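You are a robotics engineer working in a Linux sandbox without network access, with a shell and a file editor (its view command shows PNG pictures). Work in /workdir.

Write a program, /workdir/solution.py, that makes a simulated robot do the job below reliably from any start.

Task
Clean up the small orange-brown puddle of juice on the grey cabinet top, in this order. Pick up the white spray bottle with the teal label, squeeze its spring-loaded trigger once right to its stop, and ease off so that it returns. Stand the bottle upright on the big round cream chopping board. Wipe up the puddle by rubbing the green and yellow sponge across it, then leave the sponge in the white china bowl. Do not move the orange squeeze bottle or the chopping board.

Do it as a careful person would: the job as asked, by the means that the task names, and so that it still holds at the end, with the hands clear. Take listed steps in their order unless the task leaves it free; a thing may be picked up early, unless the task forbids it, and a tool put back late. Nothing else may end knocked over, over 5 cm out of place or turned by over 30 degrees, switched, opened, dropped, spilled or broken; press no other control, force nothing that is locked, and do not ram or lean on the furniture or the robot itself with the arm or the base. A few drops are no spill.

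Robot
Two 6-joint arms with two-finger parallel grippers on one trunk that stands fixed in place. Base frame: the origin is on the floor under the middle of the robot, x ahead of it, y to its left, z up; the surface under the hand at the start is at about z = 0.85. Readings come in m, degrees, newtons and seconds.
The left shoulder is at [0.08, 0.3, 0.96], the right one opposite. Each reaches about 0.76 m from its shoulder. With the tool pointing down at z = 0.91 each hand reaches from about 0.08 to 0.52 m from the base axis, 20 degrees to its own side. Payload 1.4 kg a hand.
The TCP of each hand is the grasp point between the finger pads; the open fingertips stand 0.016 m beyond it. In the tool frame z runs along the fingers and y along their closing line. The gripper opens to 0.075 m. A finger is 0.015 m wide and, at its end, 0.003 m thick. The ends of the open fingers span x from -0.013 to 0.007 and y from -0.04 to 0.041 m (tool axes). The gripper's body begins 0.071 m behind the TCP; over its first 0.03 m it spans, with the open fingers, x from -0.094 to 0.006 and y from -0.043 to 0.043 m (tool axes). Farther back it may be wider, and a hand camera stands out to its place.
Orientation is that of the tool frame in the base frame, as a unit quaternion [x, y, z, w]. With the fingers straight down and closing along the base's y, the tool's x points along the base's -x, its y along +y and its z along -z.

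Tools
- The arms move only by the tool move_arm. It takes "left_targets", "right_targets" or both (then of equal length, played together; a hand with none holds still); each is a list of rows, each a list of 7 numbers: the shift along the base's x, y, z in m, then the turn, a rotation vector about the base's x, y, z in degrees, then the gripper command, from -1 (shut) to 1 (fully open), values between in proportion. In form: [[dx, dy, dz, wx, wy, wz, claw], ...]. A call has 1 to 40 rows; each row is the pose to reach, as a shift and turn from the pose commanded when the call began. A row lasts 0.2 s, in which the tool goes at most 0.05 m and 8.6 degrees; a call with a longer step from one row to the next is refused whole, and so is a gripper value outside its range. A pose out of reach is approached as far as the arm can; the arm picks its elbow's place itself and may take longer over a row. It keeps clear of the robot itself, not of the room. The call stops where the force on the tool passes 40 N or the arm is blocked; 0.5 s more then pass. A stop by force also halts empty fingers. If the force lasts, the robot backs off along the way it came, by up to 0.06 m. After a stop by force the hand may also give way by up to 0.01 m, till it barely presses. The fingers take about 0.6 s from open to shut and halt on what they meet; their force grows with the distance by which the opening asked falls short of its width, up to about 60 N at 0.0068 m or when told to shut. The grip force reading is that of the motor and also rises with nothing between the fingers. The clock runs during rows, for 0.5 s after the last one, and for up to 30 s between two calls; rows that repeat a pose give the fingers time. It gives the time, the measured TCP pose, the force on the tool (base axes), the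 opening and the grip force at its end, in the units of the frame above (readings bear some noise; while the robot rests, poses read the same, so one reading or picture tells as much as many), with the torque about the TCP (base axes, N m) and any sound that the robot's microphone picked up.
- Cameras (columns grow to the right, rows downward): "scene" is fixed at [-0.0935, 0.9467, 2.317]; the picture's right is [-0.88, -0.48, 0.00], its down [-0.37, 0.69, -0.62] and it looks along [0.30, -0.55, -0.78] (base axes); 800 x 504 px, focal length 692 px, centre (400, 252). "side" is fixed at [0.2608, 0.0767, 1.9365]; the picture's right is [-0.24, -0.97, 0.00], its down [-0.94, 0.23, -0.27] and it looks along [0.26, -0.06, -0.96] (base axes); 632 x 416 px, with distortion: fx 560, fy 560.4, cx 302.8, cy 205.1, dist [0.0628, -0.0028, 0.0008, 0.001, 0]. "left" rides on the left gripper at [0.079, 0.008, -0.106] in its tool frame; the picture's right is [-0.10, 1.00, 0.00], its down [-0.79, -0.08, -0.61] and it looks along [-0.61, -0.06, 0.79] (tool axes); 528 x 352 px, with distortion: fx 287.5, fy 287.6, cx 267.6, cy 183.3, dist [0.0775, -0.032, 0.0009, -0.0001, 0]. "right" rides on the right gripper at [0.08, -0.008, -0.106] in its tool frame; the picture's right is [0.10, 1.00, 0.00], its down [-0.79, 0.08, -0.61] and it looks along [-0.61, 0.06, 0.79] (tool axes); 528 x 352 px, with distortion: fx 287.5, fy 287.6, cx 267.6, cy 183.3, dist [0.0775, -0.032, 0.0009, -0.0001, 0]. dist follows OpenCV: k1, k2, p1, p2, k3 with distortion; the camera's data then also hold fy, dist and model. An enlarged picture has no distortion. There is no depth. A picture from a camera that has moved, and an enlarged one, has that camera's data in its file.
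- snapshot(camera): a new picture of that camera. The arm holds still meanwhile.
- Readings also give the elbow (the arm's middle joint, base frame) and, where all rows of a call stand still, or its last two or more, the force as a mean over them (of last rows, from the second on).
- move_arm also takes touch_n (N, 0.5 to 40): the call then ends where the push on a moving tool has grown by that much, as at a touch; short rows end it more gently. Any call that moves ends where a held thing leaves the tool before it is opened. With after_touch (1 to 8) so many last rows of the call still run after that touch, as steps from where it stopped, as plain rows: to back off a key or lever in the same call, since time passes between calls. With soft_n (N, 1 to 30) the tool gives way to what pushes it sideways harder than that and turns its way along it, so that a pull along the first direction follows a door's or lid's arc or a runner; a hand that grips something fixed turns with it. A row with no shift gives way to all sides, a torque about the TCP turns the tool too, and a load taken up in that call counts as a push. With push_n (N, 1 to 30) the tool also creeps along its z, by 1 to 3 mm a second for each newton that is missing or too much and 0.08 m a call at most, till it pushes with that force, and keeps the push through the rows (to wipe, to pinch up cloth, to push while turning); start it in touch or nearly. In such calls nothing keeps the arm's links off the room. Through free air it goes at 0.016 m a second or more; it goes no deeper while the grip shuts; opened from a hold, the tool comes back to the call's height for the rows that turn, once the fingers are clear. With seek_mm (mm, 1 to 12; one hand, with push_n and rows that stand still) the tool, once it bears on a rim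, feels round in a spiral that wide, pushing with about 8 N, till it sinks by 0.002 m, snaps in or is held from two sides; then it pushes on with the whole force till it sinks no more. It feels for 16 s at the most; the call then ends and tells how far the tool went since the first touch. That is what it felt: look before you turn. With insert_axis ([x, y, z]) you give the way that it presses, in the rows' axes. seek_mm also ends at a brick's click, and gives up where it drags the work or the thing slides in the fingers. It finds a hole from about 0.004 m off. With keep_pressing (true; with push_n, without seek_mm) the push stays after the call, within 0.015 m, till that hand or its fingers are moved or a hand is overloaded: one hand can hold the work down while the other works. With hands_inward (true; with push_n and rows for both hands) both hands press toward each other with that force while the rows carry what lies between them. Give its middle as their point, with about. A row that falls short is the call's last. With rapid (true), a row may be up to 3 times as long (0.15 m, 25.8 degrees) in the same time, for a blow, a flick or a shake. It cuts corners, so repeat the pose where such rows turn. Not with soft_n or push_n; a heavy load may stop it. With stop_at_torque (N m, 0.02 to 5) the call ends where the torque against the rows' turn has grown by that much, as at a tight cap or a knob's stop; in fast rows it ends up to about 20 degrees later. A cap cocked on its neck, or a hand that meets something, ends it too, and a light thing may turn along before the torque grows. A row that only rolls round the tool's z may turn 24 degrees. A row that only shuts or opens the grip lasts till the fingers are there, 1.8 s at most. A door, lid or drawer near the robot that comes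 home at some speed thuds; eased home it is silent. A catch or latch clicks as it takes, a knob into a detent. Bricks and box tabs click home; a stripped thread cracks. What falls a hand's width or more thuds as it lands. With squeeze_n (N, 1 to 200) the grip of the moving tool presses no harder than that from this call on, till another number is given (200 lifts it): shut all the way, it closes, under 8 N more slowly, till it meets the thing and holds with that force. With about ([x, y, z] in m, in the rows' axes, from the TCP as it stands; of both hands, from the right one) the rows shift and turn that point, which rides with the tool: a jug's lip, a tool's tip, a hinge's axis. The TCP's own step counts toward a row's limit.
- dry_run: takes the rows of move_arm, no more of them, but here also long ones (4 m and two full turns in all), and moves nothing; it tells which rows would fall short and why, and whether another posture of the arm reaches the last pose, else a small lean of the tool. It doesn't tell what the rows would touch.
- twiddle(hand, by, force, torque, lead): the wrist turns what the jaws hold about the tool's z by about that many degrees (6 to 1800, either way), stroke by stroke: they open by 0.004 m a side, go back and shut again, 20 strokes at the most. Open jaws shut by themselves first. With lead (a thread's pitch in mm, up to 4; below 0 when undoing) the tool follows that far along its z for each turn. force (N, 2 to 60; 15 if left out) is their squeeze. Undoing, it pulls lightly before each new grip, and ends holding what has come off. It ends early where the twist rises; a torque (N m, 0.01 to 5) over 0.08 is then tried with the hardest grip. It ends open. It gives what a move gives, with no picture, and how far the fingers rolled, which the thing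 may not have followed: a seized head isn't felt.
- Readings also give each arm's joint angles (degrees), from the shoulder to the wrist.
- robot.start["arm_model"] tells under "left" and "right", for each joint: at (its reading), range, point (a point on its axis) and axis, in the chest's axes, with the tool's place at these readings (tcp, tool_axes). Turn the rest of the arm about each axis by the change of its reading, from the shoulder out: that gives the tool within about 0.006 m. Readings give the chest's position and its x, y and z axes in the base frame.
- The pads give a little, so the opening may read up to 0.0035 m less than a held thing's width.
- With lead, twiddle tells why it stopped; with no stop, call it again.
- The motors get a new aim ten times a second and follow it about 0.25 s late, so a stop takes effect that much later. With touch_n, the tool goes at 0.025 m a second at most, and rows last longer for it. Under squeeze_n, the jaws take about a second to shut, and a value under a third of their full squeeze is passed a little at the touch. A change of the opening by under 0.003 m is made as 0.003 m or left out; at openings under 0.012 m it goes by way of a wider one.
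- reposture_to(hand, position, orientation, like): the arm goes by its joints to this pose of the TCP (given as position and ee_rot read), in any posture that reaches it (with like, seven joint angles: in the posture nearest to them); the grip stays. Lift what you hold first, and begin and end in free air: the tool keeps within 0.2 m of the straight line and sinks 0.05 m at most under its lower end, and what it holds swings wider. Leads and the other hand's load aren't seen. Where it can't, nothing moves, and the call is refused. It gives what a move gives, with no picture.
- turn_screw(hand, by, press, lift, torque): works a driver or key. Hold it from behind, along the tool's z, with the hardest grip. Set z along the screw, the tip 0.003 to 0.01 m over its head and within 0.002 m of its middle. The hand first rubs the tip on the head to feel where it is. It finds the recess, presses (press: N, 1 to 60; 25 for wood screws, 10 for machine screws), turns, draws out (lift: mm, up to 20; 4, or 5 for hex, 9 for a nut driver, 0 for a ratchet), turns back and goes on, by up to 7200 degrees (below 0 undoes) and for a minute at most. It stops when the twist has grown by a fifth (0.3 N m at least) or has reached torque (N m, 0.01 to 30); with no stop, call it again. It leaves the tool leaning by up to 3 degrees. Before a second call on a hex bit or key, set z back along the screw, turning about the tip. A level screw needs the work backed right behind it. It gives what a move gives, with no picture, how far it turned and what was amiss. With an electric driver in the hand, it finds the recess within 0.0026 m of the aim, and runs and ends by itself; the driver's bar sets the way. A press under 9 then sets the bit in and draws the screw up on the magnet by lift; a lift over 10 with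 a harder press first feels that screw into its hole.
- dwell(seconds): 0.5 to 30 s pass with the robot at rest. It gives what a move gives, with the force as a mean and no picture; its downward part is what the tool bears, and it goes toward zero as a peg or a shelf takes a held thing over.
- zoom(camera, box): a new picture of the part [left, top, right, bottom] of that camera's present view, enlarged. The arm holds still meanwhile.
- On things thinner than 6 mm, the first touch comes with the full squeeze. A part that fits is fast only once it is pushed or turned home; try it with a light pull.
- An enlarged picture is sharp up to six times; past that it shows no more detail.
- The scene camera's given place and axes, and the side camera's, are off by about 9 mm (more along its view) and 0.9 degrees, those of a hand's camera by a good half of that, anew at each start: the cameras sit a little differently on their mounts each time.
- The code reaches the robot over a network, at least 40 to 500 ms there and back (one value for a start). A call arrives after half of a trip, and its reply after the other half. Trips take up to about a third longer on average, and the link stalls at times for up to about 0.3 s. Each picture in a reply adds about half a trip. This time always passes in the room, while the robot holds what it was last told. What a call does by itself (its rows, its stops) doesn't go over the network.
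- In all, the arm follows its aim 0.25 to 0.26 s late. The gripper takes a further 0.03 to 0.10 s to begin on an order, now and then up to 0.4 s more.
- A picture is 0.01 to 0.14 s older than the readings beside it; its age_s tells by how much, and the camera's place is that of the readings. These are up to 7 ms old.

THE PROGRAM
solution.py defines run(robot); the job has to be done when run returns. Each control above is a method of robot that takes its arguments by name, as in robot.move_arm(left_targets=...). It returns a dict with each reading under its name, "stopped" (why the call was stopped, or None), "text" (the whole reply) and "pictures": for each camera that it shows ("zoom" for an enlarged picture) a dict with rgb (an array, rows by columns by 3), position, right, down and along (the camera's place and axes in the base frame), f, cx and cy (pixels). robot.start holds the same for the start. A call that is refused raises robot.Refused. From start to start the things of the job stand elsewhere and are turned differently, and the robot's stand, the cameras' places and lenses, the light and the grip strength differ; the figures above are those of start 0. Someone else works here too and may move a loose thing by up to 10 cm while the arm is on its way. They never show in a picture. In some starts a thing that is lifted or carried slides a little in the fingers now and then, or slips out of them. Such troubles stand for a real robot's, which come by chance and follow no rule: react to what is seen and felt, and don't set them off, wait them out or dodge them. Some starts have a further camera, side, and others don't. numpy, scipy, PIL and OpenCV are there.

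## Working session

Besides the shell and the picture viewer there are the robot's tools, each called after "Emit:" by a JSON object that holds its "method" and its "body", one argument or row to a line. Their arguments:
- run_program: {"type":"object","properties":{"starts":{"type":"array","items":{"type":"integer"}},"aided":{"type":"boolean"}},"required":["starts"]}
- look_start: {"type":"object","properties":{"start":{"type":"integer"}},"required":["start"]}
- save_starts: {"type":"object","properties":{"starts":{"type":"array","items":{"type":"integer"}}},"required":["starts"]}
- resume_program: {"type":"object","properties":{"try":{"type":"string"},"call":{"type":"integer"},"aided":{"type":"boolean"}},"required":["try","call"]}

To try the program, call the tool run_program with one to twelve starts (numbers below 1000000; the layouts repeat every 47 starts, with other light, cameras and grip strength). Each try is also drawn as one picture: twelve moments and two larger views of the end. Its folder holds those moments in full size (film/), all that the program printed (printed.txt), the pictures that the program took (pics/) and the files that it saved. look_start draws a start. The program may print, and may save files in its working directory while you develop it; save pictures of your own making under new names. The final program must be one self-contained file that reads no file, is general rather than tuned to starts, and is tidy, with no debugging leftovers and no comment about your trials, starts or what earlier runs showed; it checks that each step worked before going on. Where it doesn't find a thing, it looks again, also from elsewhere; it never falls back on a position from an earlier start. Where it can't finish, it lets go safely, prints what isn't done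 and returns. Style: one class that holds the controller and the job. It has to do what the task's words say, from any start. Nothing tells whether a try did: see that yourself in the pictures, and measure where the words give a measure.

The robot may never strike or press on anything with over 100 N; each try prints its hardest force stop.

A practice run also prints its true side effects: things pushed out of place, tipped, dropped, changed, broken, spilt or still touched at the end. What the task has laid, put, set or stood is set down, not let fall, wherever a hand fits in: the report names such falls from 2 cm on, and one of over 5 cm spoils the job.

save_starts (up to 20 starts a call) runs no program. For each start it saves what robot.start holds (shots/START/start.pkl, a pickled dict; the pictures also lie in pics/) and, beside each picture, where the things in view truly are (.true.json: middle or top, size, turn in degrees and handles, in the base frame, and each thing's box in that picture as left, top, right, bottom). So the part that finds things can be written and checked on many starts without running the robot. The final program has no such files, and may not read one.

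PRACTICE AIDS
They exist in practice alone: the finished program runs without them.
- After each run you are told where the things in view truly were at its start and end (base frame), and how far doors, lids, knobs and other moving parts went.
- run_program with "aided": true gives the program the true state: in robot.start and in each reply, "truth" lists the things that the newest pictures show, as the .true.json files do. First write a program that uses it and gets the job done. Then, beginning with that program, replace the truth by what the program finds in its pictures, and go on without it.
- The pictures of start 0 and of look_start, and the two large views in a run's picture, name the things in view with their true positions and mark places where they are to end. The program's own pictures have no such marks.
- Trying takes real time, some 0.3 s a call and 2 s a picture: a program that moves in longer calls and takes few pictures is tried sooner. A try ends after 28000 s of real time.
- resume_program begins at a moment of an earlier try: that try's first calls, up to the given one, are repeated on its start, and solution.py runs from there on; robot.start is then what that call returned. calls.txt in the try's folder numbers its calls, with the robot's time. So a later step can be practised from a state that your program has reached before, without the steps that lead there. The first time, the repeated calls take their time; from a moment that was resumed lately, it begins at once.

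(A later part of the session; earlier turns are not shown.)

```bash
cd /workdir && sed -n 1,470p src/d_job.py
```

```text
# ---------------------------------------------------------------- controller and job

SURE, CERTAIN = 0.45, 0.6                   # scores from which a thing counts as seen, and as clearly seen
CLOSE_UP = {BOTTLE: 0.4, SPONGE: 0.7}       # and as seen by the hand that reaches for it
PARKED = {"left": np.array([-5.0, -50, 135, 33, 0, 0]), "right": np.array([18.0, -50, 135, 33, 0, 0])}
TRUNK = block((-1, -1, 0), (0.115, 1, 1.0))
STILL_ROWS = 2                              # length of a call in which the tool stays where it is
BACK = np.array([0.0, 0.0, -1.0])           # the way a tool withdraws, in its own frame
CAMERA = np.array([0.085, 0.0, -0.118])     # middle of a hand's camera, in the tool frame
SIGHT = {BOTTLE: (24, 32),                  # how far above the tool's z that camera should see a thing:
         SPONGE: (20, 25)}                  # at first, and after a miss
HEAD = shift(0.002, 0, 0.254)               # where the spray bottle is held
TRIGGER = shift(0.013, 0, 0.212)            # middle between its trigger and the back of its collar
PINCH_WIDTH = (0.038, 0.054)                # across the collar and the trigger at its stop
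CARRY_HEIGHT = 0.055                        # of the bottle's foot above the top
BOTTLE_WEIGHT = 6.4
DRAG = 0.005                                # how far the rubbing sponge trails, for each newton on it
HOLD_WIDTH = {BOTTLE: (0.019, 0.029), SPONGE: (0.022, 0.064)}

SQUEEZE = "squeeze the trigger"
EASE_OFF = "see the trigger return"
STAND = "stand the bottle on the board"
WIPE = "wipe up the puddle"
LEAVE = "leave the sponge in the bowl"


class Cleaner:
    """Drives both arms, keeps track of the things and does the job step by step."""

    def __init__(self, robot):
        self.robot, self.now = robot, robot.start
        self.random = np.random.default_rng(0)
        self.command = {hand: self.tool(hand) for hand in HANDS}        # pose the robot was told
        self.aim = {hand: self.joints(hand) for hand in HANDS}          # posture that is meant by it
        self.bias = {hand: np.zeros(6) for hand in HANDS}               # added to it against a lasting error
        self.lead = {hand: np.zeros(6) for hand in HANDS}               # added to it against friction
        self.load = dict.fromkeys(HANDS, 0.0)                           # downward force on each hand
        self.opening = dict.fromkeys(HANDS, OPEN)
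        self.mount = {hand: shift() for hand in HANDS}                  # error of each hand camera
        self.offset = {camera: np.zeros(3) for camera in ("scene", "side")
                       if camera in robot.start["pictures"]}            # error of each fixed camera
        self.grey = {}                                                  # colour in which each sees the top
        self.things, self.puddle = {}, None                             # poses by name, and wet points
        self.held = {}                                                  # hand: (name, pose in the tool)
        self.hang = 0.0                                                 # of the held bottle's collar below the TCP
        self.trigger = TRIGGER                                          # where the next pinch is aimed
        self.misses = 0                                                 # reaches that have failed in a row
        self.right_edge = place_of(self.tool("right"))[Y] - 0.055       # bounds of what is known to be free
        self.far_edge = 0.7
        self.to_do = [SQUEEZE, EASE_OFF, STAND, WIPE, LEAVE]

    # ------------------------------------------------------------ readings

    def tool(self, hand, reading=None):
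        reading = reading or self.now
        return pose_from(reading[hand + "_position"], Rotation.from_quat(reading[hand + "_ee_rot"]))

    def joints(self, hand):
        return joints_for(hand, self.tool(hand))

    def aimed(self, hand):
        return tool_pose(hand, self.aim[hand])

    def width(self, hand):
        return self.now[hand + "_grip_width"]

    def holds(self, hand):
        """Whether the hand still has its load; a lost one is forgotten."""
        if hand in self.held and self.width(hand) < 0.012:
            print(f"The {self.held.pop(hand)[0]} slipped out of the {hand} hand.")
            self.load[hand], self.bias[hand] = 0.0, np.zeros(6)
        return hand in self.held

    # ------------------------------------------------------------ moving

    def send(self, hand, poses, **options):
        """Command tool poses, one for each row; false if the call was cut short or the load was lost."""
        start, had_load, resting = self.command[hand], hand in self.held, self.tool(OTHER[hand])
        rows = np.column_stack([place_of(poses) - place_of(start),
                                (rotation_of(poses) * rotation_of(start).inv()).as_rotvec(degrees=True),
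                                np.full(len(poses), 2 * self.opening[hand] / OPEN - 1)])
        self.now = self.robot.move_arm(**{hand + "_targets": rows.tolist()}, **options)
        stopped, short = self.now["stopped"], re.search(r"out of reach.*?row (\d+)", self.now["text"])
        self.command[hand] = poses[int(short[1]) - 1 if short else -1]
        if stopped:
            self.command = {hand: self.tool(hand), OTHER[hand]: resting}
        if stopped or (short and len(poses) > STILL_ROWS):
            self.aim[hand] = within_limits(self.joints(hand), 1)
        return self.holds(hand) == had_load and not stopped and not short

    def follow(self, hand, path, load=None, during=(0, 1)):
        """Play postures with sag and friction fed forward; false if the move was cut short.

        The force that the hand bears changes to `load` during the given share of the way.
        """
        path = within_limits(np.array(path), 1)
        share = np.arange(1, len(path) + 1) / len(path)
        loads = np.interp(share, during, (self.load[hand], self.load[hand] if load is None else load))
        leads = []
        for step in np.diff(np.vstack([self.joints(hand), path]), axis=0):
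            self.lead[hand] = np.clip(self.lead[hand] + 2.5 * step, -FRICTION, FRICTION)
            leads.append(self.lead[hand])
        told = within_limits(path + sag(hand, path, loads) + self.bias[hand] + leads, 4)
        poses = [self.command[hand]]
        for pose in tool_pose(hand, told):
            poses.extend(between(poses[-1], pose, 0.048, 8.3))
        self.load[hand], self.aim[hand] = loads[-1], path[-1]
        if all(self.send(hand, np.array(poses[first:first + 40])) for first in range(1, len(poses), 40)):
            return True
        if not self.now["stopped"] or self.load[hand] <= 0:
            return False
        # After a stop the load pulls the tool down; it goes back up to the nearest place on its way.
        gaps = norm((place_of(tool_pose(hand, path)) - place_of(self.tool(hand)))[:, :2], axis=1)
        arrived = gaps[-1] < 0.02
        row = -1 if arrived else gaps.argmin()
        self.aim[hand], self.command[hand] = path[row], tool_pose(hand, path[row])
        return self.command_anew(hand, tool_pose(hand, told[row])) and arrived

    def command_anew(self, hand, pose):
        """Give a loaded hand a nearby pose outright, whatever a stop has left of its command; false if that failed."""
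        try:
            self.now = self.robot.reposture_to(hand=hand, position=place_of(pose).tolist(),
                                               orientation=rotation_of(pose).as_quat().tolist(),
                                               like=self.now[hand + "_joint angles"])
        except self.robot.Refused:
            return False
        self.command[hand] = self.tool(hand) if self.now["stopped"] else pose
        return self.holds(hand) and not self.now["stopped"]

    def stay(self, hand, load=None):
        return self.follow(hand, [self.aim[hand]] * STILL_ROWS, load)

    def grip(self, hand, opening, **options):
        """Move only the fingers."""
        self.opening[hand] = opening
        self.send(hand, np.array([self.command[hand]] * STILL_ROWS), **options)

    def trim(self, hand):
        """Let the next commands make up for a part of the present error."""
        self.bias[hand] = np.clip(self.bias[hand] + 0.5 * (self.aim[hand] - self.joints(hand)), -2.5, 2.5)

    def settle(self, hand, tolerance):
        """Trim the command until the tool is read where it is meant to be."""
        for _ in range(3):
            if apart(self.tool(hand), self.aimed(hand))[0] < tolerance:
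                break
            self.trim(hand)
            if not self.stay(hand):
                return False
        return True

    def resync(self, hand):
        """Take the command of a free hand anew from its readings, if a stop has put the two apart."""
        if hand not in self.held and np.any(np.greater(apart(self.tool(hand), self.aimed(hand)), (0.008, 2.0))):
            self.command[hand] = tool_pose(hand, self.joints(hand) + self.lead[hand])
            self.bias[hand] = np.zeros(6)
            return self.stay(hand)
        return True

    def line(self, hand, goal, step=0.012):
        return self.follow(hand, joints_for(hand, between(self.aimed(hand), goal, step, 300 * step)))

    def body(self, hand, joints):
        """Spheres that cover an arm and its load."""
        if hand in self.held:
            return arm_spheres(hand, joints, self.width(hand), spheres_of(*self.held[hand]))
        return arm_spheres(hand, joints)

    def standing(self, ignore=()):
        """Spheres that cover the things which no hand holds."""
        ignore = [*ignore, *(name for name, _ in self.held.values())]
        return np.vstack([np.zeros((0, 4))] + [spheres_of(name, pose) for name, pose in self.things.items()
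                                               if name not in ignore])

    def clearance(self, hand, joints, ignore=()):
        """Gap between the arm, in each posture, and all that it should not touch."""
        gaps = np.zeros(np.shape(joints)[:-1])
        walls = [block((0.22, -2, 0), (2, self.right_edge - 0.03, 1.4)), block((0.5, 0.47, 0), (2, 2, 1.4)),
                 block((self.far_edge + 0.03, -2, 0), (2, 2, 2)), block((0.45, -2, 1.42), (2, 2, 2))]
        if BOARD in self.things and BOARD not in ignore:
            walls.append((self.things[BOARD], (BOARD_RADIUS, BOARD_RADIUS, BOARD_HEIGHT), BOARD_RADIUS))
        others = self.standing(ignore)
        if OTHER[hand] not in ignore:
            others = np.vstack([others, np.column_stack(self.body(OTHER[hand], self.aim[OTHER[hand]]))])
        for first in range(0, gaps.size, 200):
            centres, radii = self.body(hand, np.reshape(joints, (-1, 6))[first:first + 200])
            gap = np.min([solid_distance(wall, centres) for wall in walls], axis=0)
            gap[:, FROM_WRIST] = np.minimum(gap, solid_distance(TRUNK, centres))[:, FROM_WRIST]
            gap = (np.minimum(gap, centres[..., Z] - TOP + 0.04 * ("top" in ignore)) - radii).min(axis=-1)
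            near = others[np.all((others[:, :3] > centres.min(axis=(0, 1)) - 0.14)
                                 & (others[:, :3] < centres.max(axis=(0, 1)) + 0.14), axis=1)]
            if len(near):
                gap = np.minimum(gap, sphere_gap((centres, radii), (near[:, :3], near[:, 3])))
            gaps.flat[first:first + 200] = gap
        return gaps

    def crowding(self, hand, joints, ignore=()):
        """Cost of coming close to things; the last axis of postures is one move."""
        gap = self.clearance(hand, joints, ignore).min(axis=-1)
        return np.where(gap < 0.002, np.inf, 8 * ramp(gap, 0.04, 0.0) ** 3)

    def route(self, hand, goal):
        """Corners of a short way in joint space that keeps well clear, or None."""
        start = self.aim[hand]
        needed = min(0.008, self.clearance(hand, np.array([start, goal])).min() - 0.003)

        def rate(corners, count):
            share = np.linspace(0, 1, count, endpoint=False)[:, None]
            joints = (corners[:, :-1, None] + share * np.diff(corners, axis=1)[:, :, None]).reshape(len(corners), -1, 6)
            steps = np.repeat(norm(np.diff(corners, axis=1), axis=-1) / count, count, axis=1)
            gap = self.clearance(hand, joints)
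            cost = steps * (1 + 30 * ramp(gap, 0.045, 0.0) ** 2 + 1e4 * np.maximum(needed - gap, 0))
            if hand in self.held:
                cost += steps * 10 * (1 - self.support(place_of(tool_pose(hand, joints))))
            return cost.sum(axis=1), gap.min(axis=1), steps.sum(axis=1)

        best = np.linspace(start, goal, 4)
        for rounds, spread in enumerate((12, 30, 8, 40, 15, 6, 50, 20, 8, None)):
            cost, gap, length = np.ravel(rate(best[None], 25))
            if gap >= needed and (cost <= 1.3 * length or rounds >= 3):
                return best
            if spread is None:
                return None
            detours = np.repeat(best[None], 80, axis=0)
            detours[1:, 1:3] += spread * self.random.normal(size=(79, 1, 6))
            detours[1:, 1:3] += spread * self.random.normal(size=(79, 2, 6)) / 2
            detours[:, 1:3] = np.clip(detours[:, 1:3], LOWEST + 3, HIGHEST - 3)
            best = detours[rate(detours, 12)[0].argmin()]

    def travel(self, hand, goal):
        """Go to a posture through free air."""
        if np.abs(goal - self.aim[hand]).max() < 0.1:
            return True
        corners = self.route(hand, goal)
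        if corners is None:
            self.step_clear(hand)
            corners = self.route(hand, goal)
        if corners is None:
            return False
        dense = np.vstack([np.linspace(a, b, 40) for a, b in zip(corners, corners[1:])])
        poses = tool_pose(hand, dense)
        distance, angle = apart(poses[1:], poses[:-1])
        pace = 0.35 + 0.65 * ramp(self.clearance(hand, dense[1:]), 0.02, 0.07)
        rows = np.max([distance / 0.035, angle / 7, np.abs(np.diff(dense, axis=0)).max(axis=1) / 8], axis=0) / pace
        clock = np.r_[0, np.cumsum(rows)]
        times = np.linspace(0, clock[-1], int(clock[-1]) + 2)[1:]
        path = np.column_stack([np.interp(times, clock, joint) for joint in dense.T])
        return self.follow(hand, path) and self.resync(hand)

    def step_clear(self, hand):
        """Make the short straight move that frees the hand best."""
        here = self.aimed(hand)
        way, distance, rise, lean = combinations(range(0, 360, 30), (0, 0.03, 0.06), (0, 0.03, 0.06), (0, -15))
        share = np.linspace(0.2, 1, 5)[:, None]
        lever = turn(Z, self.aim[hand][0])
        moves = (shift(*place_of(here)) @ turn(Z, way) @ shift(share * distance, 0, share * rise) @ turn(Z, -way)
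                 @ lever @ turn(Y, share * lean) @ inv(lever) @ shift(*-place_of(here)) @ here)
        joints = joints_for(hand, moves)
        gain = np.minimum(self.clearance(hand, joints, ("top", BOARD)), 0.05).mean(axis=0) + 0.1 * rise
        gain -= 0.01 * distance + 1e-5 * np.abs(lean) + (slack(joints).min(axis=0) < 0)
        return self.line(hand, moves[-1, gain.argmax()])

    def park(self, hand):
        return self.travel(hand, PARKED[hand])

    # ------------------------------------------------------------ looking

    def fixed_view(self, camera, picture):
        view = make_view(picture, shift(*self.offset[camera]))
        view["grey"] = self.grey.get(camera, view["grey"])
        self.grey[camera] = top_colour(view)
        return dict(view, grey=self.grey[camera], arms=HANDS)

    def zoom(self, camera, low, high):
        """Enlarged view of a box in the room from a fixed camera."""
        whole = make_view(self.robot.start["pictures"][camera], shift(*self.offset[camera]))
        pixels = project(whole, np.array(list(product(*zip(low, high)))))
        size = np.array(whole["rgb"].shape[1::-1])
        corner = np.clip(pixels.min(axis=0), 0, size - 60)
        box = np.r_[corner, np.clip(pixels.max(axis=0), corner + 60, size)].astype(int)
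        return self.fixed_view(camera, self.robot.zoom(camera=camera, box=box.tolist())["pictures"]["zoom"])

    def overview(self, camera):
        return self.zoom(camera, (0.40, -0.44, TOP), (0.80, 0.36, TOP + 0.2))

    def hand_view(self, hand):
        tool = self.tool(hand)
        view = make_view(self.robot.snapshot(camera=hand)["pictures"][hand], tool @ self.mount[hand] @ inv(tool))
        view["covers"] = [carry(tool, finger(side, self.width(hand), 0.08, 0.001)) for side in (-1, 1)]
        view["grey"] = view["grey"] * colour_cast(view, hidden_map(view, 0.0) > 0)
        view["covers"].append(carry(tool, slab([(0.007, -0.069), (-0.06, -0.069), (0.007, -0.085)], 0.058)))
        return view

    def screened(self, view, *names):
        """The view, told of the arms and of the other things that may hide the named ones."""
        arms = [np.column_stack(self.body(hand, self.joints(hand))) for hand in view["arms"]]
        return dict(view, screens=np.vstack([self.standing(names)] + arms) + (0, 0, 0, 0.005))

    def calibrate(self, hand):
        """Find from the open fingers how the hand's camera sits on its mount."""
        views = (make_view(self.robot.snapshot(camera=hand)["pictures"][hand], inv(self.tool(hand))),
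                 make_view(self.robot.start["pictures"][hand], inv(self.tool(hand, self.robot.start))))
        score, error = max(map(finger_shift, views), key=lambda match: match[0])
        if score < 0.3:
            raise RuntimeError(f"the {hand} camera does not show its fingers")
        self.mount[hand] = shift(*-error)

    def note(self, name, pose):
        self.things[name] = pose
        radius = {BOARD: 0.11, BOWL: BOWL_RADIUS, SAUCE: 0.027, SPONGE: 0.031, BOTTLE: 0.029}[name]
        self.right_edge = min(self.right_edge, pose[Y, 3] - radius)
        self.far_edge = max(self.far_edge, pose[X, 3] + radius)

    def level_at(self, place):
        """Height of the surface under a point."""
        on_board = norm((place - place_of(self.things[BOARD]))[..., :2], axis=-1) < BOARD_RADIUS
        return TOP + BOARD_HEIGHT * on_board

    def spot(self, view, name):
        """Best (score, pose) of a thing in a view: where it was, or else anywhere."""
        view, shape, found = self.screened(view, name), SHAPES[name], [(0.0, None)]
        rises = name != BOARD and BOARD in self.things
        if name in self.things:
            near = carry(self.things[name], shape["anchor"])
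            found.append(search(view, shape, self.level_at(near) if rises else TOP, near))
        if found[-1][0] < SURE + 0.1:
            found.append(search(view, shape, TOP))
            if rises and found[-1][0] > SURE and self.level_at(place_of(found[-1][1])) > TOP:
                found[-1] = search(view, shape, TOP + BOARD_HEIGHT, place_of(found[-1][1]))
        score, pose = max(found, key=lambda match: match[0])
        if name == SPONGE and score > 0:        # a part of it looks like the whole, turned another way
            score *= ramp(hidden_share(view, place_of(pose), 0.06), 0.4, 0.12)
        return score, pose

    def look(self, *names):
        """Update the named things from the fixed cameras; gives those that were not seen."""
        best = dict.fromkeys(names, SURE)
        for camera in self.offset:
            doubtful = [name for name in names if best[name] < CERTAIN]
            view = self.overview(camera) if doubtful else None
            for name in doubtful:
                score, pose = self.spot(view, name)
                if score > best[name]:
                    best[name] = score
                    self.note(name, pose)
        return [name for name in names if best[name] == SURE]

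    def lookouts(self):
        """Views of the top from the cameras of the free hands, from one place after another."""
        for hand, heading in product(("right", "left"), (25, 0, 50)):
            side = 1 if hand == "left" else -1
            goal = joints_for(hand, shift(0.36, side * 0.2, 1.1) @ pointing(-side * heading, 80))
            if hand not in self.held and self.travel(hand, goal):
                view = self.hand_view(hand)
                self.park(hand)
                yield dict(view, grey=top_colour(view), arms=[OTHER[hand]])

    def find(self, *names):
        """Update the named things, looking again and from elsewhere if need be."""
        missing = self.look(*names)
        if missing:
            for hand in HANDS:
                if hand not in self.held:
                    self.park(hand)
            missing = self.look(*missing)
        for view in self.lookouts() if missing else ():
            for name in list(missing):
                score, pose = self.spot(view, name)
                if score > CERTAIN:
                    self.note(name, pose)
                    missing.remove(name)
            if not missing:
                break
        if missing:
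            raise RuntimeError("not found: " + ", ".join(missing))

    def locate_puddle(self):
        views = [self.overview(camera) for camera in self.offset]
        for source in (views, self.lookouts()):
            found = [find_puddle(self.screened(view), self.things[BOARD]) for view in source]
            score, points = max(found, key=lambda match: match[0], default=(0.0, None))
            if score > 0.35:
                self.puddle = points
                return
        raise RuntimeError("the puddle was not found")

    def realign(self, error):
        """Shift all that the fixed cameras tell by the error that a hand has found."""
        error = error * (1, 1, 0)
        self.offset = {camera: offset + error for camera, offset in self.offset.items()}
        self.things = {name: shift(*error) @ pose for name, pose in self.things.items()}
        self.far_edge, self.right_edge = self.far_edge + error[X], self.right_edge + error[Y]
        if self.puddle is not None:
            self.puddle = self.puddle + error

    def survey(self, views):
        """Take in the layout from one view of each fixed camera, and make the cameras agree."""
        gaps = []
        for name in SHAPES:
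            found = [match for match in (self.spot(view, name) for view in views) if match[0] > SURE]
            if len(found) == 2 and apart(found[0][1], found[1][1])[0] < 0.08:
                gaps.append((place_of(found[1][1]) - place_of(found[0][1])) * (1, 1, 0))
                self.things[name] = shift(*0.6 * gaps[-1]) @ found[0][1]
            elif found:
                self.things[name] = max(found, key=lambda match: match[0])[1]
        if gaps:
            self.offset["scene"] += 0.6 * np.median(gaps, axis=0)
            self.offset["side"] -= 0.4 * np.median(gaps, axis=0)

    def prepare(self):
        self.survey([self.fixed_view(camera, self.robot.start["pictures"][camera]) for camera in self.offset])
        for hand in HANDS:
            self.step_clear(hand)
            if not self.park(hand) and not self.park(hand):
                raise RuntimeError(f"the {hand} arm cannot be drawn back")
            self.calibrate(hand)
        self.things = {}
        self.survey([self.overview(camera) for camera in self.offset])

    # ------------------------------------------------------------ guided reaching

    def sight_of(self, hand, name, expected, reach):
        """Pose of a thing as the hand's camera sees it, or None."""
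        view, shape = self.hand_view(hand), SHAPES[name]
        score, pose = track(view, shape, expected, reach)
        clear = score > CLOSE_UP[name] and in_picture(view, project(view, carry(pose, shape["anchor"])), 10)
        return pose if clear else None

    def looking_at(self, hand, name, pose, tool):
        """Posture for a tool pose, dipped about the hand's camera until that has a thing well within its picture."""
        camera = tool @ shift(*CAMERA)
        below, _, ahead = carry(inv(camera) @ pose, SHAPES[name]["anchor"])
        dip = max(0.0, SIGHT[name][self.misses % 2] + np.degrees(np.arctan2(below, ahead)))
        return within_limits(joints_for(hand, camera @ turn(Y, dip) @ shift(*-CAMERA)), 0)

    def variety(self, count):
        """Random costs that grow with each failed reach, so that the next one comes from elsewhere."""
        return 0.4 * min(self.misses, 4) * self.random.random(count)

    def close_in(self, hand, name, expected, grasp, away, stages):
        """Steer the tool to the pose `grasp` on a thing, stopping at (distance, tolerance) to look.

        Gives the thing's pose, as the mean of the looks at the last stop, or None if it is not where it was expected.
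        """
        anchor = SHAPES[name]["anchor"]
        seen = self.sight_of(hand, name, expected, 0.05 + 0.015 * min(self.misses, 3))
        if seen is None:
            return None
        for distance, tolerance in stages:
            offset = grasp @ shift(*distance * away)
            for count in range(1, 5):
                goal = seen @ offset
                if slack(joints_for(hand, goal)) < 2:
                    goal[:3, :3] = (expected @ offset)[:3, :3]
                if slack(joints_for(hand, goal)) < -3 or not self.line(hand, goal, 0.008):
                    return None
                self.settle(hand, 0.8 * tolerance)
                expected = shift(*carry(seen, anchor) - carry(expected, anchor)) @ expected
                seen = self.sight_of(hand, name, expected, 0.015)
                if seen is None or norm(carry(seen, anchor) - carry(expected, anchor)) > 0.025:
                    return None
                seen = shift(*(1 - 1 / count) * (carry(expected, anchor) - carry(seen, anchor))) @ seen
                if apart(self.tool(hand), seen @ offset)[0] < tolerance:
                    break
        return seen if apart(self.tool(hand), seen @ grasp)[0] < 0.007 else None

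    def reach_for(self, hand, name, grasp, away, standoff, stages):
        """Bring the open fingers round a standing thing; gives its pose as the hand sees it, or None."""
        planned = self.things[name]
        ready = self.looking_at(hand, name, planned, planned @ grasp @ shift(*standoff * away))
```

```bash
cd /workdir && sed -n 470,950p src/d_job.py
```

```text
        ready = self.looking_at(hand, name, planned, planned @ grasp @ shift(*standoff * away))
        if not self.travel(hand, ready):
            return None
        hidden = self.look(name)
        if apart(planned, self.things[name])[0] > 0.02:
            return None
        seen = self.close_in(hand, name, planned, grasp, away, stages)
        self.misses = self.misses + 1 if seen is None else 0
        if seen is None:
            self.line(hand, tool_pose(hand, ready))
        elif not hidden:
            self.realign(carry(seen, SHAPES[name]["anchor"]) - carry(planned, SHAPES[name]["anchor"]))
        return seen

    def take_hold(self, hand, name, in_tool, squeeze):
        self.grip(hand, 0.0, squeeze_n=squeeze)
        if HOLD_WIDTH[name][0] < self.width(hand) < HOLD_WIDTH[name][1]:
            self.held[hand] = name, in_tool
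        return hand in self.held

    def release(self, hand, away, distance):
        """Open gently and withdraw along a direction of the tool."""
        if hand in self.held:
            name, in_tool = self.held.pop(hand)
            pose = self.tool(hand) @ in_tool
            self.things[name] = levelled(SHAPES[name], pose, self.level_at(place_of(pose)))
            self.grip(hand, min(OPEN, self.width(hand) + 0.014))
        self.grip(hand, OPEN)
        self.load[hand] = 0.0
        self.line(hand, self.aimed(hand) @ shift(*distance * away))
        self.bias[hand] = np.zeros(6)

    def lower(self, hand):
        """Set the load down on the surface under it, let that take the weight and leave it."""
        name, in_tool = self.held[hand]
        pose = self.aimed(hand) @ in_tool
        drop = pose[Z, 3] - levelled(SHAPES[name], pose, self.level_at(place_of(pose)))[Z, 3]
        drops = np.minimum(np.linspace(0, 2, 17)[1:], 1) * drop
        self.bias[hand] = np.zeros(6)
        self.follow(hand, joints_for(hand, shift(z=-drops) @ self.aimed(hand)), 0.0, (0.5, 1))
        self.release(hand, BACK, 0.1)

    # ------------------------------------------------------------ the spray bottle

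    def locate_bottle(self):
        """Find all things, then the bottle's heading from a close look."""
        self.find(*SHAPES)
        collar, found = carry(self.things[BOTTLE], SHAPES[BOTTLE]["anchor"]), []
        for camera in self.offset:
            view = self.screened(self.zoom(camera, collar - 0.09, collar + 0.07), BOTTLE)
            found.append(search(view, SHAPES[BOTTLE], self.level_at(collar), collar))
            if found[-1][0] > 0.65:
                break
        score, pose = max(found, key=lambda match: match[0])
        if score > SURE:
            self.note(BOTTLE, pose)

    def head_grasps(self, hand, bottle):
        """Best (cost, grasp, hold) on the head, from behind or in front. Shutting turns it from grasp to hold."""
        end, skew, pitch, short = combinations((0, 180), range(-45, 46, 5), (-20, -14, -8, -4, 0, 4, 8, 12, 16, 22),
                                               (0.0, 0.01, 0.02))
        spots = HEAD @ turn(Z, end) @ shift(-short)
        grasps = spots @ pointing(skew, pitch)
        tools = bottle @ grasps
        joints = joints_for(hand, np.stack([tools @ shift(z=-0.12), tools @ shift(z=-0.06), tools,
                                            shift(z=CARRY_HEIGHT) @ tools], axis=1))
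        cost = strain(joints).max(axis=1) + strain(joints[:, -1] + sag(hand, joints[:, -1], BOTTLE_WEIGHT))
        cost += (skew / np.where(end, 18, 22)) ** 2 + ((pitch - 10) / 18) ** 2 + short / 0.006
        cost += self.variety(len(cost))
        reach = 0.705 - 0.0035 * pitch
        cost += 2 * ramp(norm((place_of(self.things[BOARD]) - BASES[hand])[:2]) - reach, 0.04, 0.11) ** 2
        usable = np.isfinite(cost)
        cost[usable] += self.crowding(hand, joints[usable], (BOTTLE, OTHER[hand]))
        best = cost.argmin()
        return cost[best], grasps[best], spots[best] @ pointing(0, pitch[best])

    def pick_bottle(self, hands):
        """One try at lifting the bottle by its head; gives the hand that has it, or None."""
        self.locate_bottle()
        plans = {hand: self.head_grasps(hand, self.things[BOTTLE]) for hand in HANDS}
        hand = min(HANDS, key=lambda each: plans[each][0] + 20 * (each not in hands))
        cost, grasp, hold = plans[hand]
        if not np.isfinite(cost):
            raise RuntimeError("the spray bottle is out of reach")
        self.park(OTHER[hand])
        seen = self.reach_for(hand, BOTTLE, grasp, BACK, 0.12, [(0.075, 0.007), (0.0, 0.004)])
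        if seen is None:
            return None
        self.hang = self.collar_depth(hand, seen)
        if not self.take_hold(hand, BOTTLE, inv(hold), 200):
            self.release(hand, BACK, 0.1)
            return None
        rise = TOP + CARRY_HEIGHT - self.things[BOTTLE][Z, 3]
        self.held[hand] = BOTTLE, inv(self.aimed(hand)) @ levelled(
            SHAPES[BOTTLE], self.aimed(hand) @ inv(hold), self.things[BOTTLE][Z, 3])
        rises = np.r_[np.linspace(0.002, 0.01, 6), np.linspace(0.015, rise, 6)]
        self.follow(hand, joints_for(hand, shift(z=rises) @ self.aimed(hand)), BOTTLE_WEIGHT, (0, 0.5))
        return hand

    def bottle_spots(self, hand, xs, ys, headings, height):
        """Poses of the held bottle, upright at these places, with the arm's postures and their cost."""
        in_tool = self.held[hand][1]
        facing = 0 if in_tool[Z, X] > 0 else 180
        poses = shift(xs, ys, height) @ turn(Z, headings + facing)
        joints = joints_for(hand, poses @ inv(in_tool))
        cost = strain(joints)
        usable = np.isfinite(cost)
        cost[usable] += strain(joints[usable] + sag(hand, joints[usable], BOTTLE_WEIGHT))
        distance, angle = apart(poses, self.aimed(hand) @ in_tool)
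        return poses, joints, cost / 2 + distance + angle / 200

    def carry_bottle(self, hand, pose):
        """Carry the bottle straight to a pose; None if there is no free way, else whether it got there."""
        tools = between(self.aimed(hand), pose @ inv(self.held[hand][1]), 0.012, 3.6)
        tools[:, Z, 3] = np.maximum(tools[:, Z, 3], tools[-1, Z, 3])
        path = joints_for(hand, tools)
        if slack(path).min() < -2 or self.clearance(hand, path, ("top", BOARD)).min() < min(
                0.015, self.clearance(hand, self.aim[hand], ("top", BOARD)) - 0.003):
            return None
        if len(path) > 1:
            self.trim(hand)
            return self.follow(hand, path)
        return True

    def collar_depth(self, hand, seen):
        """How far below the TCP the bottle's collar is."""
        return self.tool(hand)[Z, 3] - carry(seen, SHAPES[BOTTLE]["anchor"])[Z]

    def check_hold(self, hand):
        """See whether the bottle has slid down in the fingers, and allow for it."""
        in_tool = self.held[hand][1]
        seen = self.sight_of(hand, BOTTLE, self.tool(hand) @ in_tool, 0.03)
        slid = 0.0 if seen is None else min(self.collar_depth(hand, seen) - self.hang, 0.02)
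        if slid > 0.004:
            self.held[hand], self.hang = (BOTTLE, in_tool @ shift(z=-slid)), self.hang + slid

    def stations(self, hand):
        """Poses for the held bottle, best first, each with the other hand's pinch on its trigger."""
        other, side = OTHER[hand], 1 if hand == "right" else -1
        xs, ys, headings = combinations(np.arange(0.44, 0.70, 0.02), np.arange(-0.2, 0.21, 0.025),
                                        side * np.arange(20, 81, 6))
        poses, joints, cost = self.bottle_spots(hand, xs, ys, headings, TOP + CARRY_HEIGHT)
        facing = 0 if self.held[hand][1][Z, X] > 0 else 180
        pinch = self.trigger @ pointing(facing - side * 90, -15) @ shift(z=-0.005)
        pinching = joints_for(other, (poses @ pinch)[:, None] @ shift(z=[0, -0.05, -0.1]))
        cost += strain(pinching).max(axis=1) + 2 * (1 - self.footing(place_of(poses))) + self.variety(len(cost))
        order = cheapest(cost, 400)
        cost[order] += self.crowding(hand, joints[order, None], ("top", BOARD, other))
        cost[order] += self.crowding(other, pinching[order], (hand,))
        return [(poses[index], pinch) for index in order[cheapest(cost[order])]]

    def support(self, places):
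        """How surely the top is under points, judged by the things that stand on it: from 0 to 1."""
        known = [place_of(self.things[name])[:2] for name in (SPONGE, SAUCE, BOWL)]
        known += [place_of(self.things[BOARD])[:2] + circle(0.1, 12), self.puddle[:, :2]]
        sides = ConvexHull(np.vstack(known)).equations
        return ramp((places[..., :2] @ sides[:, :2].T + sides[:, 2]).max(axis=-1), 0.04, 0.0)

    def footing(self, places):
        """How surely there is flat, dry support under points: from 0 to 1."""
        board = place_of(self.things[BOARD])
        from_rim = np.abs(norm((places - board)[:, :2], axis=1) - BOARD_RADIUS)
        from_puddle = norm((places - self.puddle.mean(axis=0))[:, :2], axis=1)
        return self.support(places) * ramp(from_rim, 0.03, 0.07) * ramp(from_puddle, 0.04, 0.09)

    def squeeze_trigger(self, hand):
        """One try at pinching the trigger to its stop with the free hand and letting it return."""
        other = OTHER[hand]
        self.check_hold(hand)
        for station, pinch in self.stations(hand):
            arrived = self.carry_bottle(hand, station)
            if arrived is not None:
                break
        else:
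            raise RuntimeError("there is no room to squeeze the trigger")
        hanging = shift(*place_of(self.tool(hand)) - place_of(self.aimed(hand))) @ station
        ready = hanging @ pinch @ shift(*0.1 * BACK)
        if not (arrived and self.travel(other, self.looking_at(other, BOTTLE, hanging, ready)) and self.holds(hand)):
            return
        seen = self.close_in(other, BOTTLE, hanging, pinch, BACK, [(0.04, 0.004), (0.0, 0.003)])
        self.misses = self.misses + 1 if seen is None else 0
        if seen is not None and self.holds(hand) and self.pinch(other):
            self.to_do.remove(SQUEEZE)
        self.line(other, self.aimed(other) @ shift(*apart(self.aimed(other), ready)[0] * BACK))
        if SQUEEZE not in self.to_do and self.trigger_is_back(other, seen):
            self.to_do.remove(EASE_OFF)

    def pinch(self, hand):
        """Close the fingers until the trigger bears on its stop, then ease off; whether it got there."""
        clicked = False
        for opening in (0.044, 0.040, 0.036):
            self.grip(hand, opening, squeeze_n=200)
            clicked |= "click" in self.now["text"]
            width = self.width(hand)
            if width - opening > (0.003 if clicked else 0.006):
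                break
        self.grip(hand, OPEN)
        if clicked or PINCH_WIDTH[0] < width < PINCH_WIDTH[1]:
            return True
        # Jaws that shut too far have passed under the trigger; jaws that stay wide have met the head.
        self.trigger = shift(z=0.003 * np.sign(PINCH_WIDTH[1] - width)) @ self.trigger
        return False

    def trigger_is_back(self, hand, expected):
        view = self.hand_view(hand)
        _, pose = track(view, SHAPES[BOTTLE], expected, 0.03)
        blade = np.linspace((0.0395, 0, 0.207), (0.0405, 0, 0.218), 10)
        return pose is not None and sample(colour_map(view, "teal"), project(view, carry(pose, blade))).mean() > 0.3

    def set_down(self, hand, poses, joints, cost):
        """Stand the bottle under the cheapest of these poses that it can be carried to; None if there is none."""
        order = cheapest(cost, 300)
        leaving = joints_for(hand, tool_pose(hand, joints[order])[:, None] @ shift(z=[0, -0.05, -0.1]))
        cost = cost[order] + self.crowding(hand, leaving, ("top", BOARD)) + strain(leaving).max(axis=1) / 4
        for pose in poses[order[cheapest(cost)]]:
            board = self.things[BOARD]
            arrived = self.carry_bottle(hand, pose)
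            if arrived is None:
                continue
            self.look(BOARD)
            if not arrived or apart(board, self.things[BOARD])[0] > 0.02:
                return False
            self.lower(hand)
            return True
        return None

    def stand_on_board(self, hand):
        """One try at standing the bottle on the board, or else where the other hand can take it."""
        self.check_hold(hand)
        board, other = place_of(self.things[BOARD]), OTHER[hand]
        dx, dy, headings = combinations(np.arange(-0.1, 0.101, 0.01), np.arange(-0.1, 0.101, 0.01), range(-80, 81, 8))
        spots = self.bottle_spots(hand, board[X] + dx, board[Y] + dy, headings, TOP + CARRY_HEIGHT)
        off_centre = np.where(np.hypot(dx, dy) > 0.101, np.inf, (np.hypot(dx, dy) / 0.05) ** 2)
        if self.set_down(hand, *spots[:2], spots[2] + off_centre) is not None:
            return HANDS
        xs, ys, headings = combinations(np.arange(0.46, 0.74, 0.02), np.arange(-0.16, 0.24, 0.02), range(-60, 61, 10))
        poses, joints, cost = self.bottle_spots(hand, xs, ys, headings, TOP + CARRY_HEIGHT)
        taking = joints_for(other, tool_pose(hand, joints))
        cost += 2 * strain(taking + sag(other, taking, BOTTLE_WEIGHT))
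        cost += np.where(self.footing(place_of(poses)) < 0.95, np.inf, 0)
        if self.set_down(hand, poses, joints, cost) is None:
            raise RuntimeError("the board is out of reach")
        return [other]

    def bottle_is_on_board(self):
        self.find(BOARD, BOTTLE)
        gap = place_of(self.things[BOTTLE]) - place_of(self.things[BOARD])
        return norm(gap[:2]) < BOARD_RADIUS - 0.055 and tilt_of(self.things[BOTTLE]) < 10

    def do_bottle(self):
        hand, takers = None, HANDS
        for _ in range(18):
            if hand is None:
                hand = self.pick_bottle(takers)
            elif SQUEEZE in self.to_do:
                self.squeeze_trigger(hand)
            else:
                self.park(OTHER[hand])
                if self.holds(hand):
                    takers = self.stand_on_board(hand)
            if hand is not None and not self.holds(hand):
                if self.opening[hand] < OPEN:
                    self.release(hand, BACK, 0.1)
                self.look(BOTTLE)
                for each in (OTHER[hand], hand):
                    self.park(each)
                hand = None
                if SQUEEZE not in self.to_do and self.bottle_is_on_board():
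                    self.to_do.remove(STAND)
                    return
        raise RuntimeError("the spray bottle could not be handled")

    # ------------------------------------------------------------ the sponge

    def sponge_grasps(self, hand):
        """Best (cost, grasp, way out) across the sponge's width."""
        end, skew, pitch, lean, along, steep = combinations(
            (0, 180), range(-16, 17, 8), range(38, 111, 6), range(-24, 25, 6), (-0.012, 0.0, 0.012), (0.3, 1.0))
        grasps = turn(Z, end) @ shift(along, 0, 0.008) @ pointing(skew, pitch, lean)
        away = carry(turn(Y, steep * (90 - pitch)), BACK)
        tools = self.things[SPONGE] @ grasps
        joints = joints_for(hand, np.stack([tools @ shift(*(gap * away).T) for gap in (0, 0.035, 0.07)], axis=1))
        cost = strain(joints).max(axis=1) + (skew / 7) ** 2 + (lean / 12) ** 2 + ((pitch - 48) / 35) ** 2
        cost += (along / 0.02) ** 2 + steep / 2 + self.variety(len(cost))
        order = cheapest(cost, 2500)
        if not len(order):
            return np.inf, None, None
        outward = (self.puddle.mean(axis=0) - BASES[hand]) * (1, 1, 0)
        beyond = shift(*self.puddle.mean(axis=0) + 0.045 * outward / norm(outward) + (0, 0, 0.015))
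        wiping = joints_for(hand, beyond @ turn(Z, np.arange(0, 360, 20))[:, None] @ grasps[order])
        cost[order] += np.minimum(strain(wiping).min(axis=0), 5)
        cost[order] += self.crowding(hand, joints[order], (SPONGE, "top", OTHER[hand]))
        best = order[cost[order].argmin()]
        return cost[best], grasps[best], away[best]

    def pick_sponge(self, hand):
        """One try at lifting the sponge."""
        self.find(SPONGE)
        self.look(SAUCE, BOWL)
        cost, grasp, away = self.sponge_grasps(hand)
        if not np.isfinite(cost):
            raise RuntimeError("the sponge is out of reach")
        seen = self.reach_for(hand, SPONGE, grasp, away, 0.07, [(0.045, 0.003), (0.0, 0.004)])
        if seen is None:
            return
        resting = levelled(SHAPES[SPONGE], seen, self.level_at(place_of(seen)))
        if self.take_hold(hand, SPONGE, inv(self.aimed(hand)) @ resting, 14):
            self.line(hand, self.aimed(hand) @ shift(*0.035 * away), 0.008)
        else:
            self.release(hand, away, 0.07)

    def lay_handier(self, hand):
        """Lay the sponge down close by, turned so that the next grasp gives a longer reach."""
        in_tool = self.held[hand][1]
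        x, y, _ = place_of(self.aimed(hand) @ in_tool)
        dx, dy, heading = combinations(np.arange(-0.1, 0.11, 0.02), np.arange(-0.1, 0.11, 0.02), range(0, 360, 10))
        spots = shift(x + dx, y + dy, TOP) @ SHAPES[SPONGE]["rests"][0]
        laying, taking = spots @ turn(Z, heading) @ inv(in_tool), spots @ pointing((heading + 90) % 180 - 90, 48)
        joints = joints_for(hand, np.stack([shift(z=0.035) @ laying, laying, laying @ shift(*0.05 * BACK), taking], 1))
        cost = strain(joints).sum(axis=1) + 5 * (1 - self.footing(place_of(spots))) + np.hypot(dx, dy)
        order = cheapest(cost, 400)
        cost = cost[order] + self.crowding(hand, joints[order], ("top",))
        if not np.isfinite(cost).any():
            raise RuntimeError("there is no room to take the sponge anew")
        if self.travel(hand, joints[order[cost.argmin()], 0]):
            self.lower(hand)

    def strokes(self, hand, middle, force):
        """Postures that rub the sponge to and fro over a point and round it, clear of all else, or None."""
        in_tool, board = self.held[hand][1], place_of(self.things[BOARD])
        radius = norm(self.puddle - self.puddle.mean(axis=0), axis=1).max()
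        options = []
        for heading, scale, tip in product(range(0, 360, 15), (1.0, 0.7), (0, 10, 20)):
            frame = shift(*middle[:2], TOP + 0.014) @ turn(Z, heading)
            lane, swing = scale * max(0.008, radius - 0.02), scale * (radius + DRAG * force)
            corners = frame @ shift(lane * np.array([0, 0, 1, 1, 0, -1, -1, 0, 0]), swing * (-1) ** np.arange(9))
            poses = np.concatenate([corners[:1]] + [between(a, b, 0.012, 5) for a, b in zip(corners, corners[1:])])
            rim = norm((carry(poses, SHAPES[SPONGE]["parts"][0][1]) - board)[..., :2], axis=-1).min(axis=1)
            outward = (place_of(poses) - board) * (1, 1, 0)
            outward *= (np.maximum(BOARD_RADIUS + 0.004 - rim, 0) / norm(outward, axis=1))[:, None]
            joints = joints_for(hand, shift(*outward.T) @ poses @ inv(in_tool) @ turn(Y, -tip))
            cost = strain(joints).max() + np.abs(joints[0] - self.aim[hand]).max() / 150 + 4 * (1 - scale) + tip / 4
            if np.isfinite(cost):
                options.append((cost + self.crowding(hand, joints[::3], ("top", BOARD)), joints))
        cost, joints = min(options, key=lambda option: option[0], default=(np.inf, None))
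        return joints if np.isfinite(cost) else None

    def wipe(self, hand, points, force):
        """One try at rubbing the sponge across the points and lifting it; whether that was done."""
        path = self.strokes(hand, points.mean(axis=0), force)
        if path is None:
            self.lay_handier(hand)
            return False
        start = tool_pose(hand, path[0])
        done = (self.travel(hand, joints_for(hand, shift(z=0.035) @ start))
                and self.line(hand, start, 0.007) and self.stay(hand, load=-force) and self.follow(hand, path))
        self.stay(hand, load=0.0)
        return self.line(hand, shift(z=0.04) @ self.aimed(hand)) and done

    def move_aside(self, hand):
        """Take the sponge out of the scene camera's view of the puddle, but not off the top."""
        dx, dy, dz = combinations(np.arange(-0.16, 0.17, 0.04), np.arange(-0.16, 0.17, 0.04), (0.0, 0.04))
        tools = shift(dx, dy, dz) @ self.aimed(hand)
        joints = joints_for(hand, tools)
        ray = np.linspace(self.puddle.mean(axis=0), self.robot.start["pictures"]["scene"]["position"], 40)
        blocking = ramp(sphere_gap(self.body(hand, joints), (ray, np.zeros(len(ray)))), 0.08, 0.02)
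        cost = strain(joints) + self.crowding(hand, joints[:, None], ("top",)) + 6 * blocking + np.hypot(dx, dy)
        cost += 5 * dz - self.footing(place_of(tools)) - 10 * self.support(place_of(tools))
        for best in cheapest(cost, 1):
            self.travel(hand, joints[best])

    def juice_left(self):
        """Points in and round the puddle that are still wet; the whole puddle if its place cannot be seen."""
        middle = self.puddle.mean(axis=0)
        grid = surface_grid(*(middle[:2, None] + (-0.055, 0.056)), 0.002)
        near = norm(grid - middle, axis=-1) < 0.055
        near &= norm(grid - place_of(self.things[BOARD]), axis=-1) > BOARD_RADIUS + 0.025
        wet, unseen = np.zeros_like(near), near.copy()
        for view in chain((self.zoom(camera, middle - 0.12, middle + 0.12) for camera in self.offset), self.lookouts()):
            juice, seen = juice_on_top(self.screened(view), grid)
            seen = unseen & (cv2.erode(seen.astype(np.uint8), np.ones((7, 7), np.uint8)) > 0)
            wet |= seen & (cv2.blur(juice, (3, 3)) > 0.15)
            unseen &= ~seen
            if unseen.sum() < 0.07 * near.sum():
                return grid[wet] if wet.sum() > 4 else np.zeros((0, 3))
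        return self.puddle

    def check_bowl(self):
        """The bowl's pose. With an arm in the view, the known one stands unless it has clearly been moved."""
        known = self.things[BOWL]
        self.look(BOWL)
        if apart(known, self.things[BOWL])[0] < 0.015:
            self.things[BOWL] = known
        return self.things[BOWL]

    def put_in_bowl(self, hand):
        """One try at setting the sponge down in the bowl."""
        self.look(SAUCE)
        bowl, in_tool = self.check_bowl(), self.held[hand][1]
        heading, tip, lean, dx, dy = combinations(range(0, 360, 10), range(-60, 61, 10), (-30, -15, 0, 15, 30),
                                                  (-0.012, 0.0), (0.0, 0.012))
        tilted = turn(Z, heading) @ turn(X, lean) @ turn(Y, tip)
        height = 0.034 + 0.02 * np.sin(np.radians(tilt_of(tilted)))
        tools = shift(*place_of(bowl)) @ shift(dx, dy, height) @ tilted @ inv(in_tool)
        joints = joints_for(hand, np.stack([shift(z=rise) @ tools for rise in (0, 0.03, 0.065)], axis=1))
        cost = strain(joints).max(axis=1) + (tip / 30) ** 2 + (lean / 20) ** 2 + np.hypot(dx, dy) / 0.03
        order = cheapest(cost, 2500)
        rim = spheres_of(BOWL, bowl)
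        gap = sphere_gap(arm_spheres(hand, joints[order, 0]), (rim[:, :3], rim[:, 3]))
        cost[order] += self.crowding(hand, joints[order], (BOWL, "top")) + 8 * ramp(gap, 0.016, -0.01) ** 2
        cost[order] += 3 * ramp(carry(tools[order], CAMERA)[:, Z], TOP + 0.04, TOP + 0.015)
        if not np.isfinite(cost[order]).any():
            self.lay_handier(hand)
            return
        best = order[cost[order].argmin()]
        if not self.travel(hand, joints[best, -1]) or not self.settle(hand, 0.004):
            return
        if self.check_bowl() is bowl and self.line(hand, tools[best], 0.007):
            self.release(hand, self.aimed(hand)[Z, :3], 0.065)

    def sponge_is_in_bowl(self):
        self.look(BOWL)
        middle = place_of(self.things[BOWL]) + (0, 0, 0.045)
        for camera in self.offset:
            view = self.zoom(camera, middle - 0.12, middle + 0.12)
            if sample(colour_map(view, "sponge"), project(view, disc(middle, 0.038))).mean() > 0.3:
                return True
        return False

    def do_sponge(self):
        hand = min(HANDS, key=lambda each: norm(place_of(self.things[BOWL]) - BASES[each]))
        wet, rounds = None, 0
        for _ in range(12):
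            if not self.holds(hand):
                self.pick_sponge(hand)
            elif WIPE in self.to_do and rounds < 5:
                if self.wipe(hand, self.puddle if wet is None else wet, 4.0 + rounds):
                    self.move_aside(hand)
                    wet, rounds = self.juice_left(), rounds + 1
                    if not len(wet):
                        self.to_do.remove(WIPE)
            else:
                self.put_in_bowl(hand)
            if not self.holds(hand):
                if self.opening[hand] < OPEN:
                    self.release(hand, self.aimed(hand)[Z, :3], 0.04)
                self.park(hand)
                if rounds and self.sponge_is_in_bowl():
                    self.to_do.remove(LEAVE)
                    return
        raise RuntimeError("the sponge could not be handled")

    # ------------------------------------------------------------ the whole job

    def let_go(self):
        """Set down what is still held and draw both arms back."""
        for hand in HANDS:
            if self.holds(hand):
                self.lower(hand)
        for hand in HANDS:
            self.park(hand)

    def work(self):
        try:
            self.prepare()
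            self.find(*SHAPES)
            self.locate_puddle()
            self.do_bottle()
            self.do_sponge()
        except Exception as trouble:
            print("Stopping:", trouble)
        self.let_go()
        print("Not done: " + "; ".join(self.to_do) + "." if self.to_do else "The job is done.")


def run(robot):
    Cleaner(robot).work()
```

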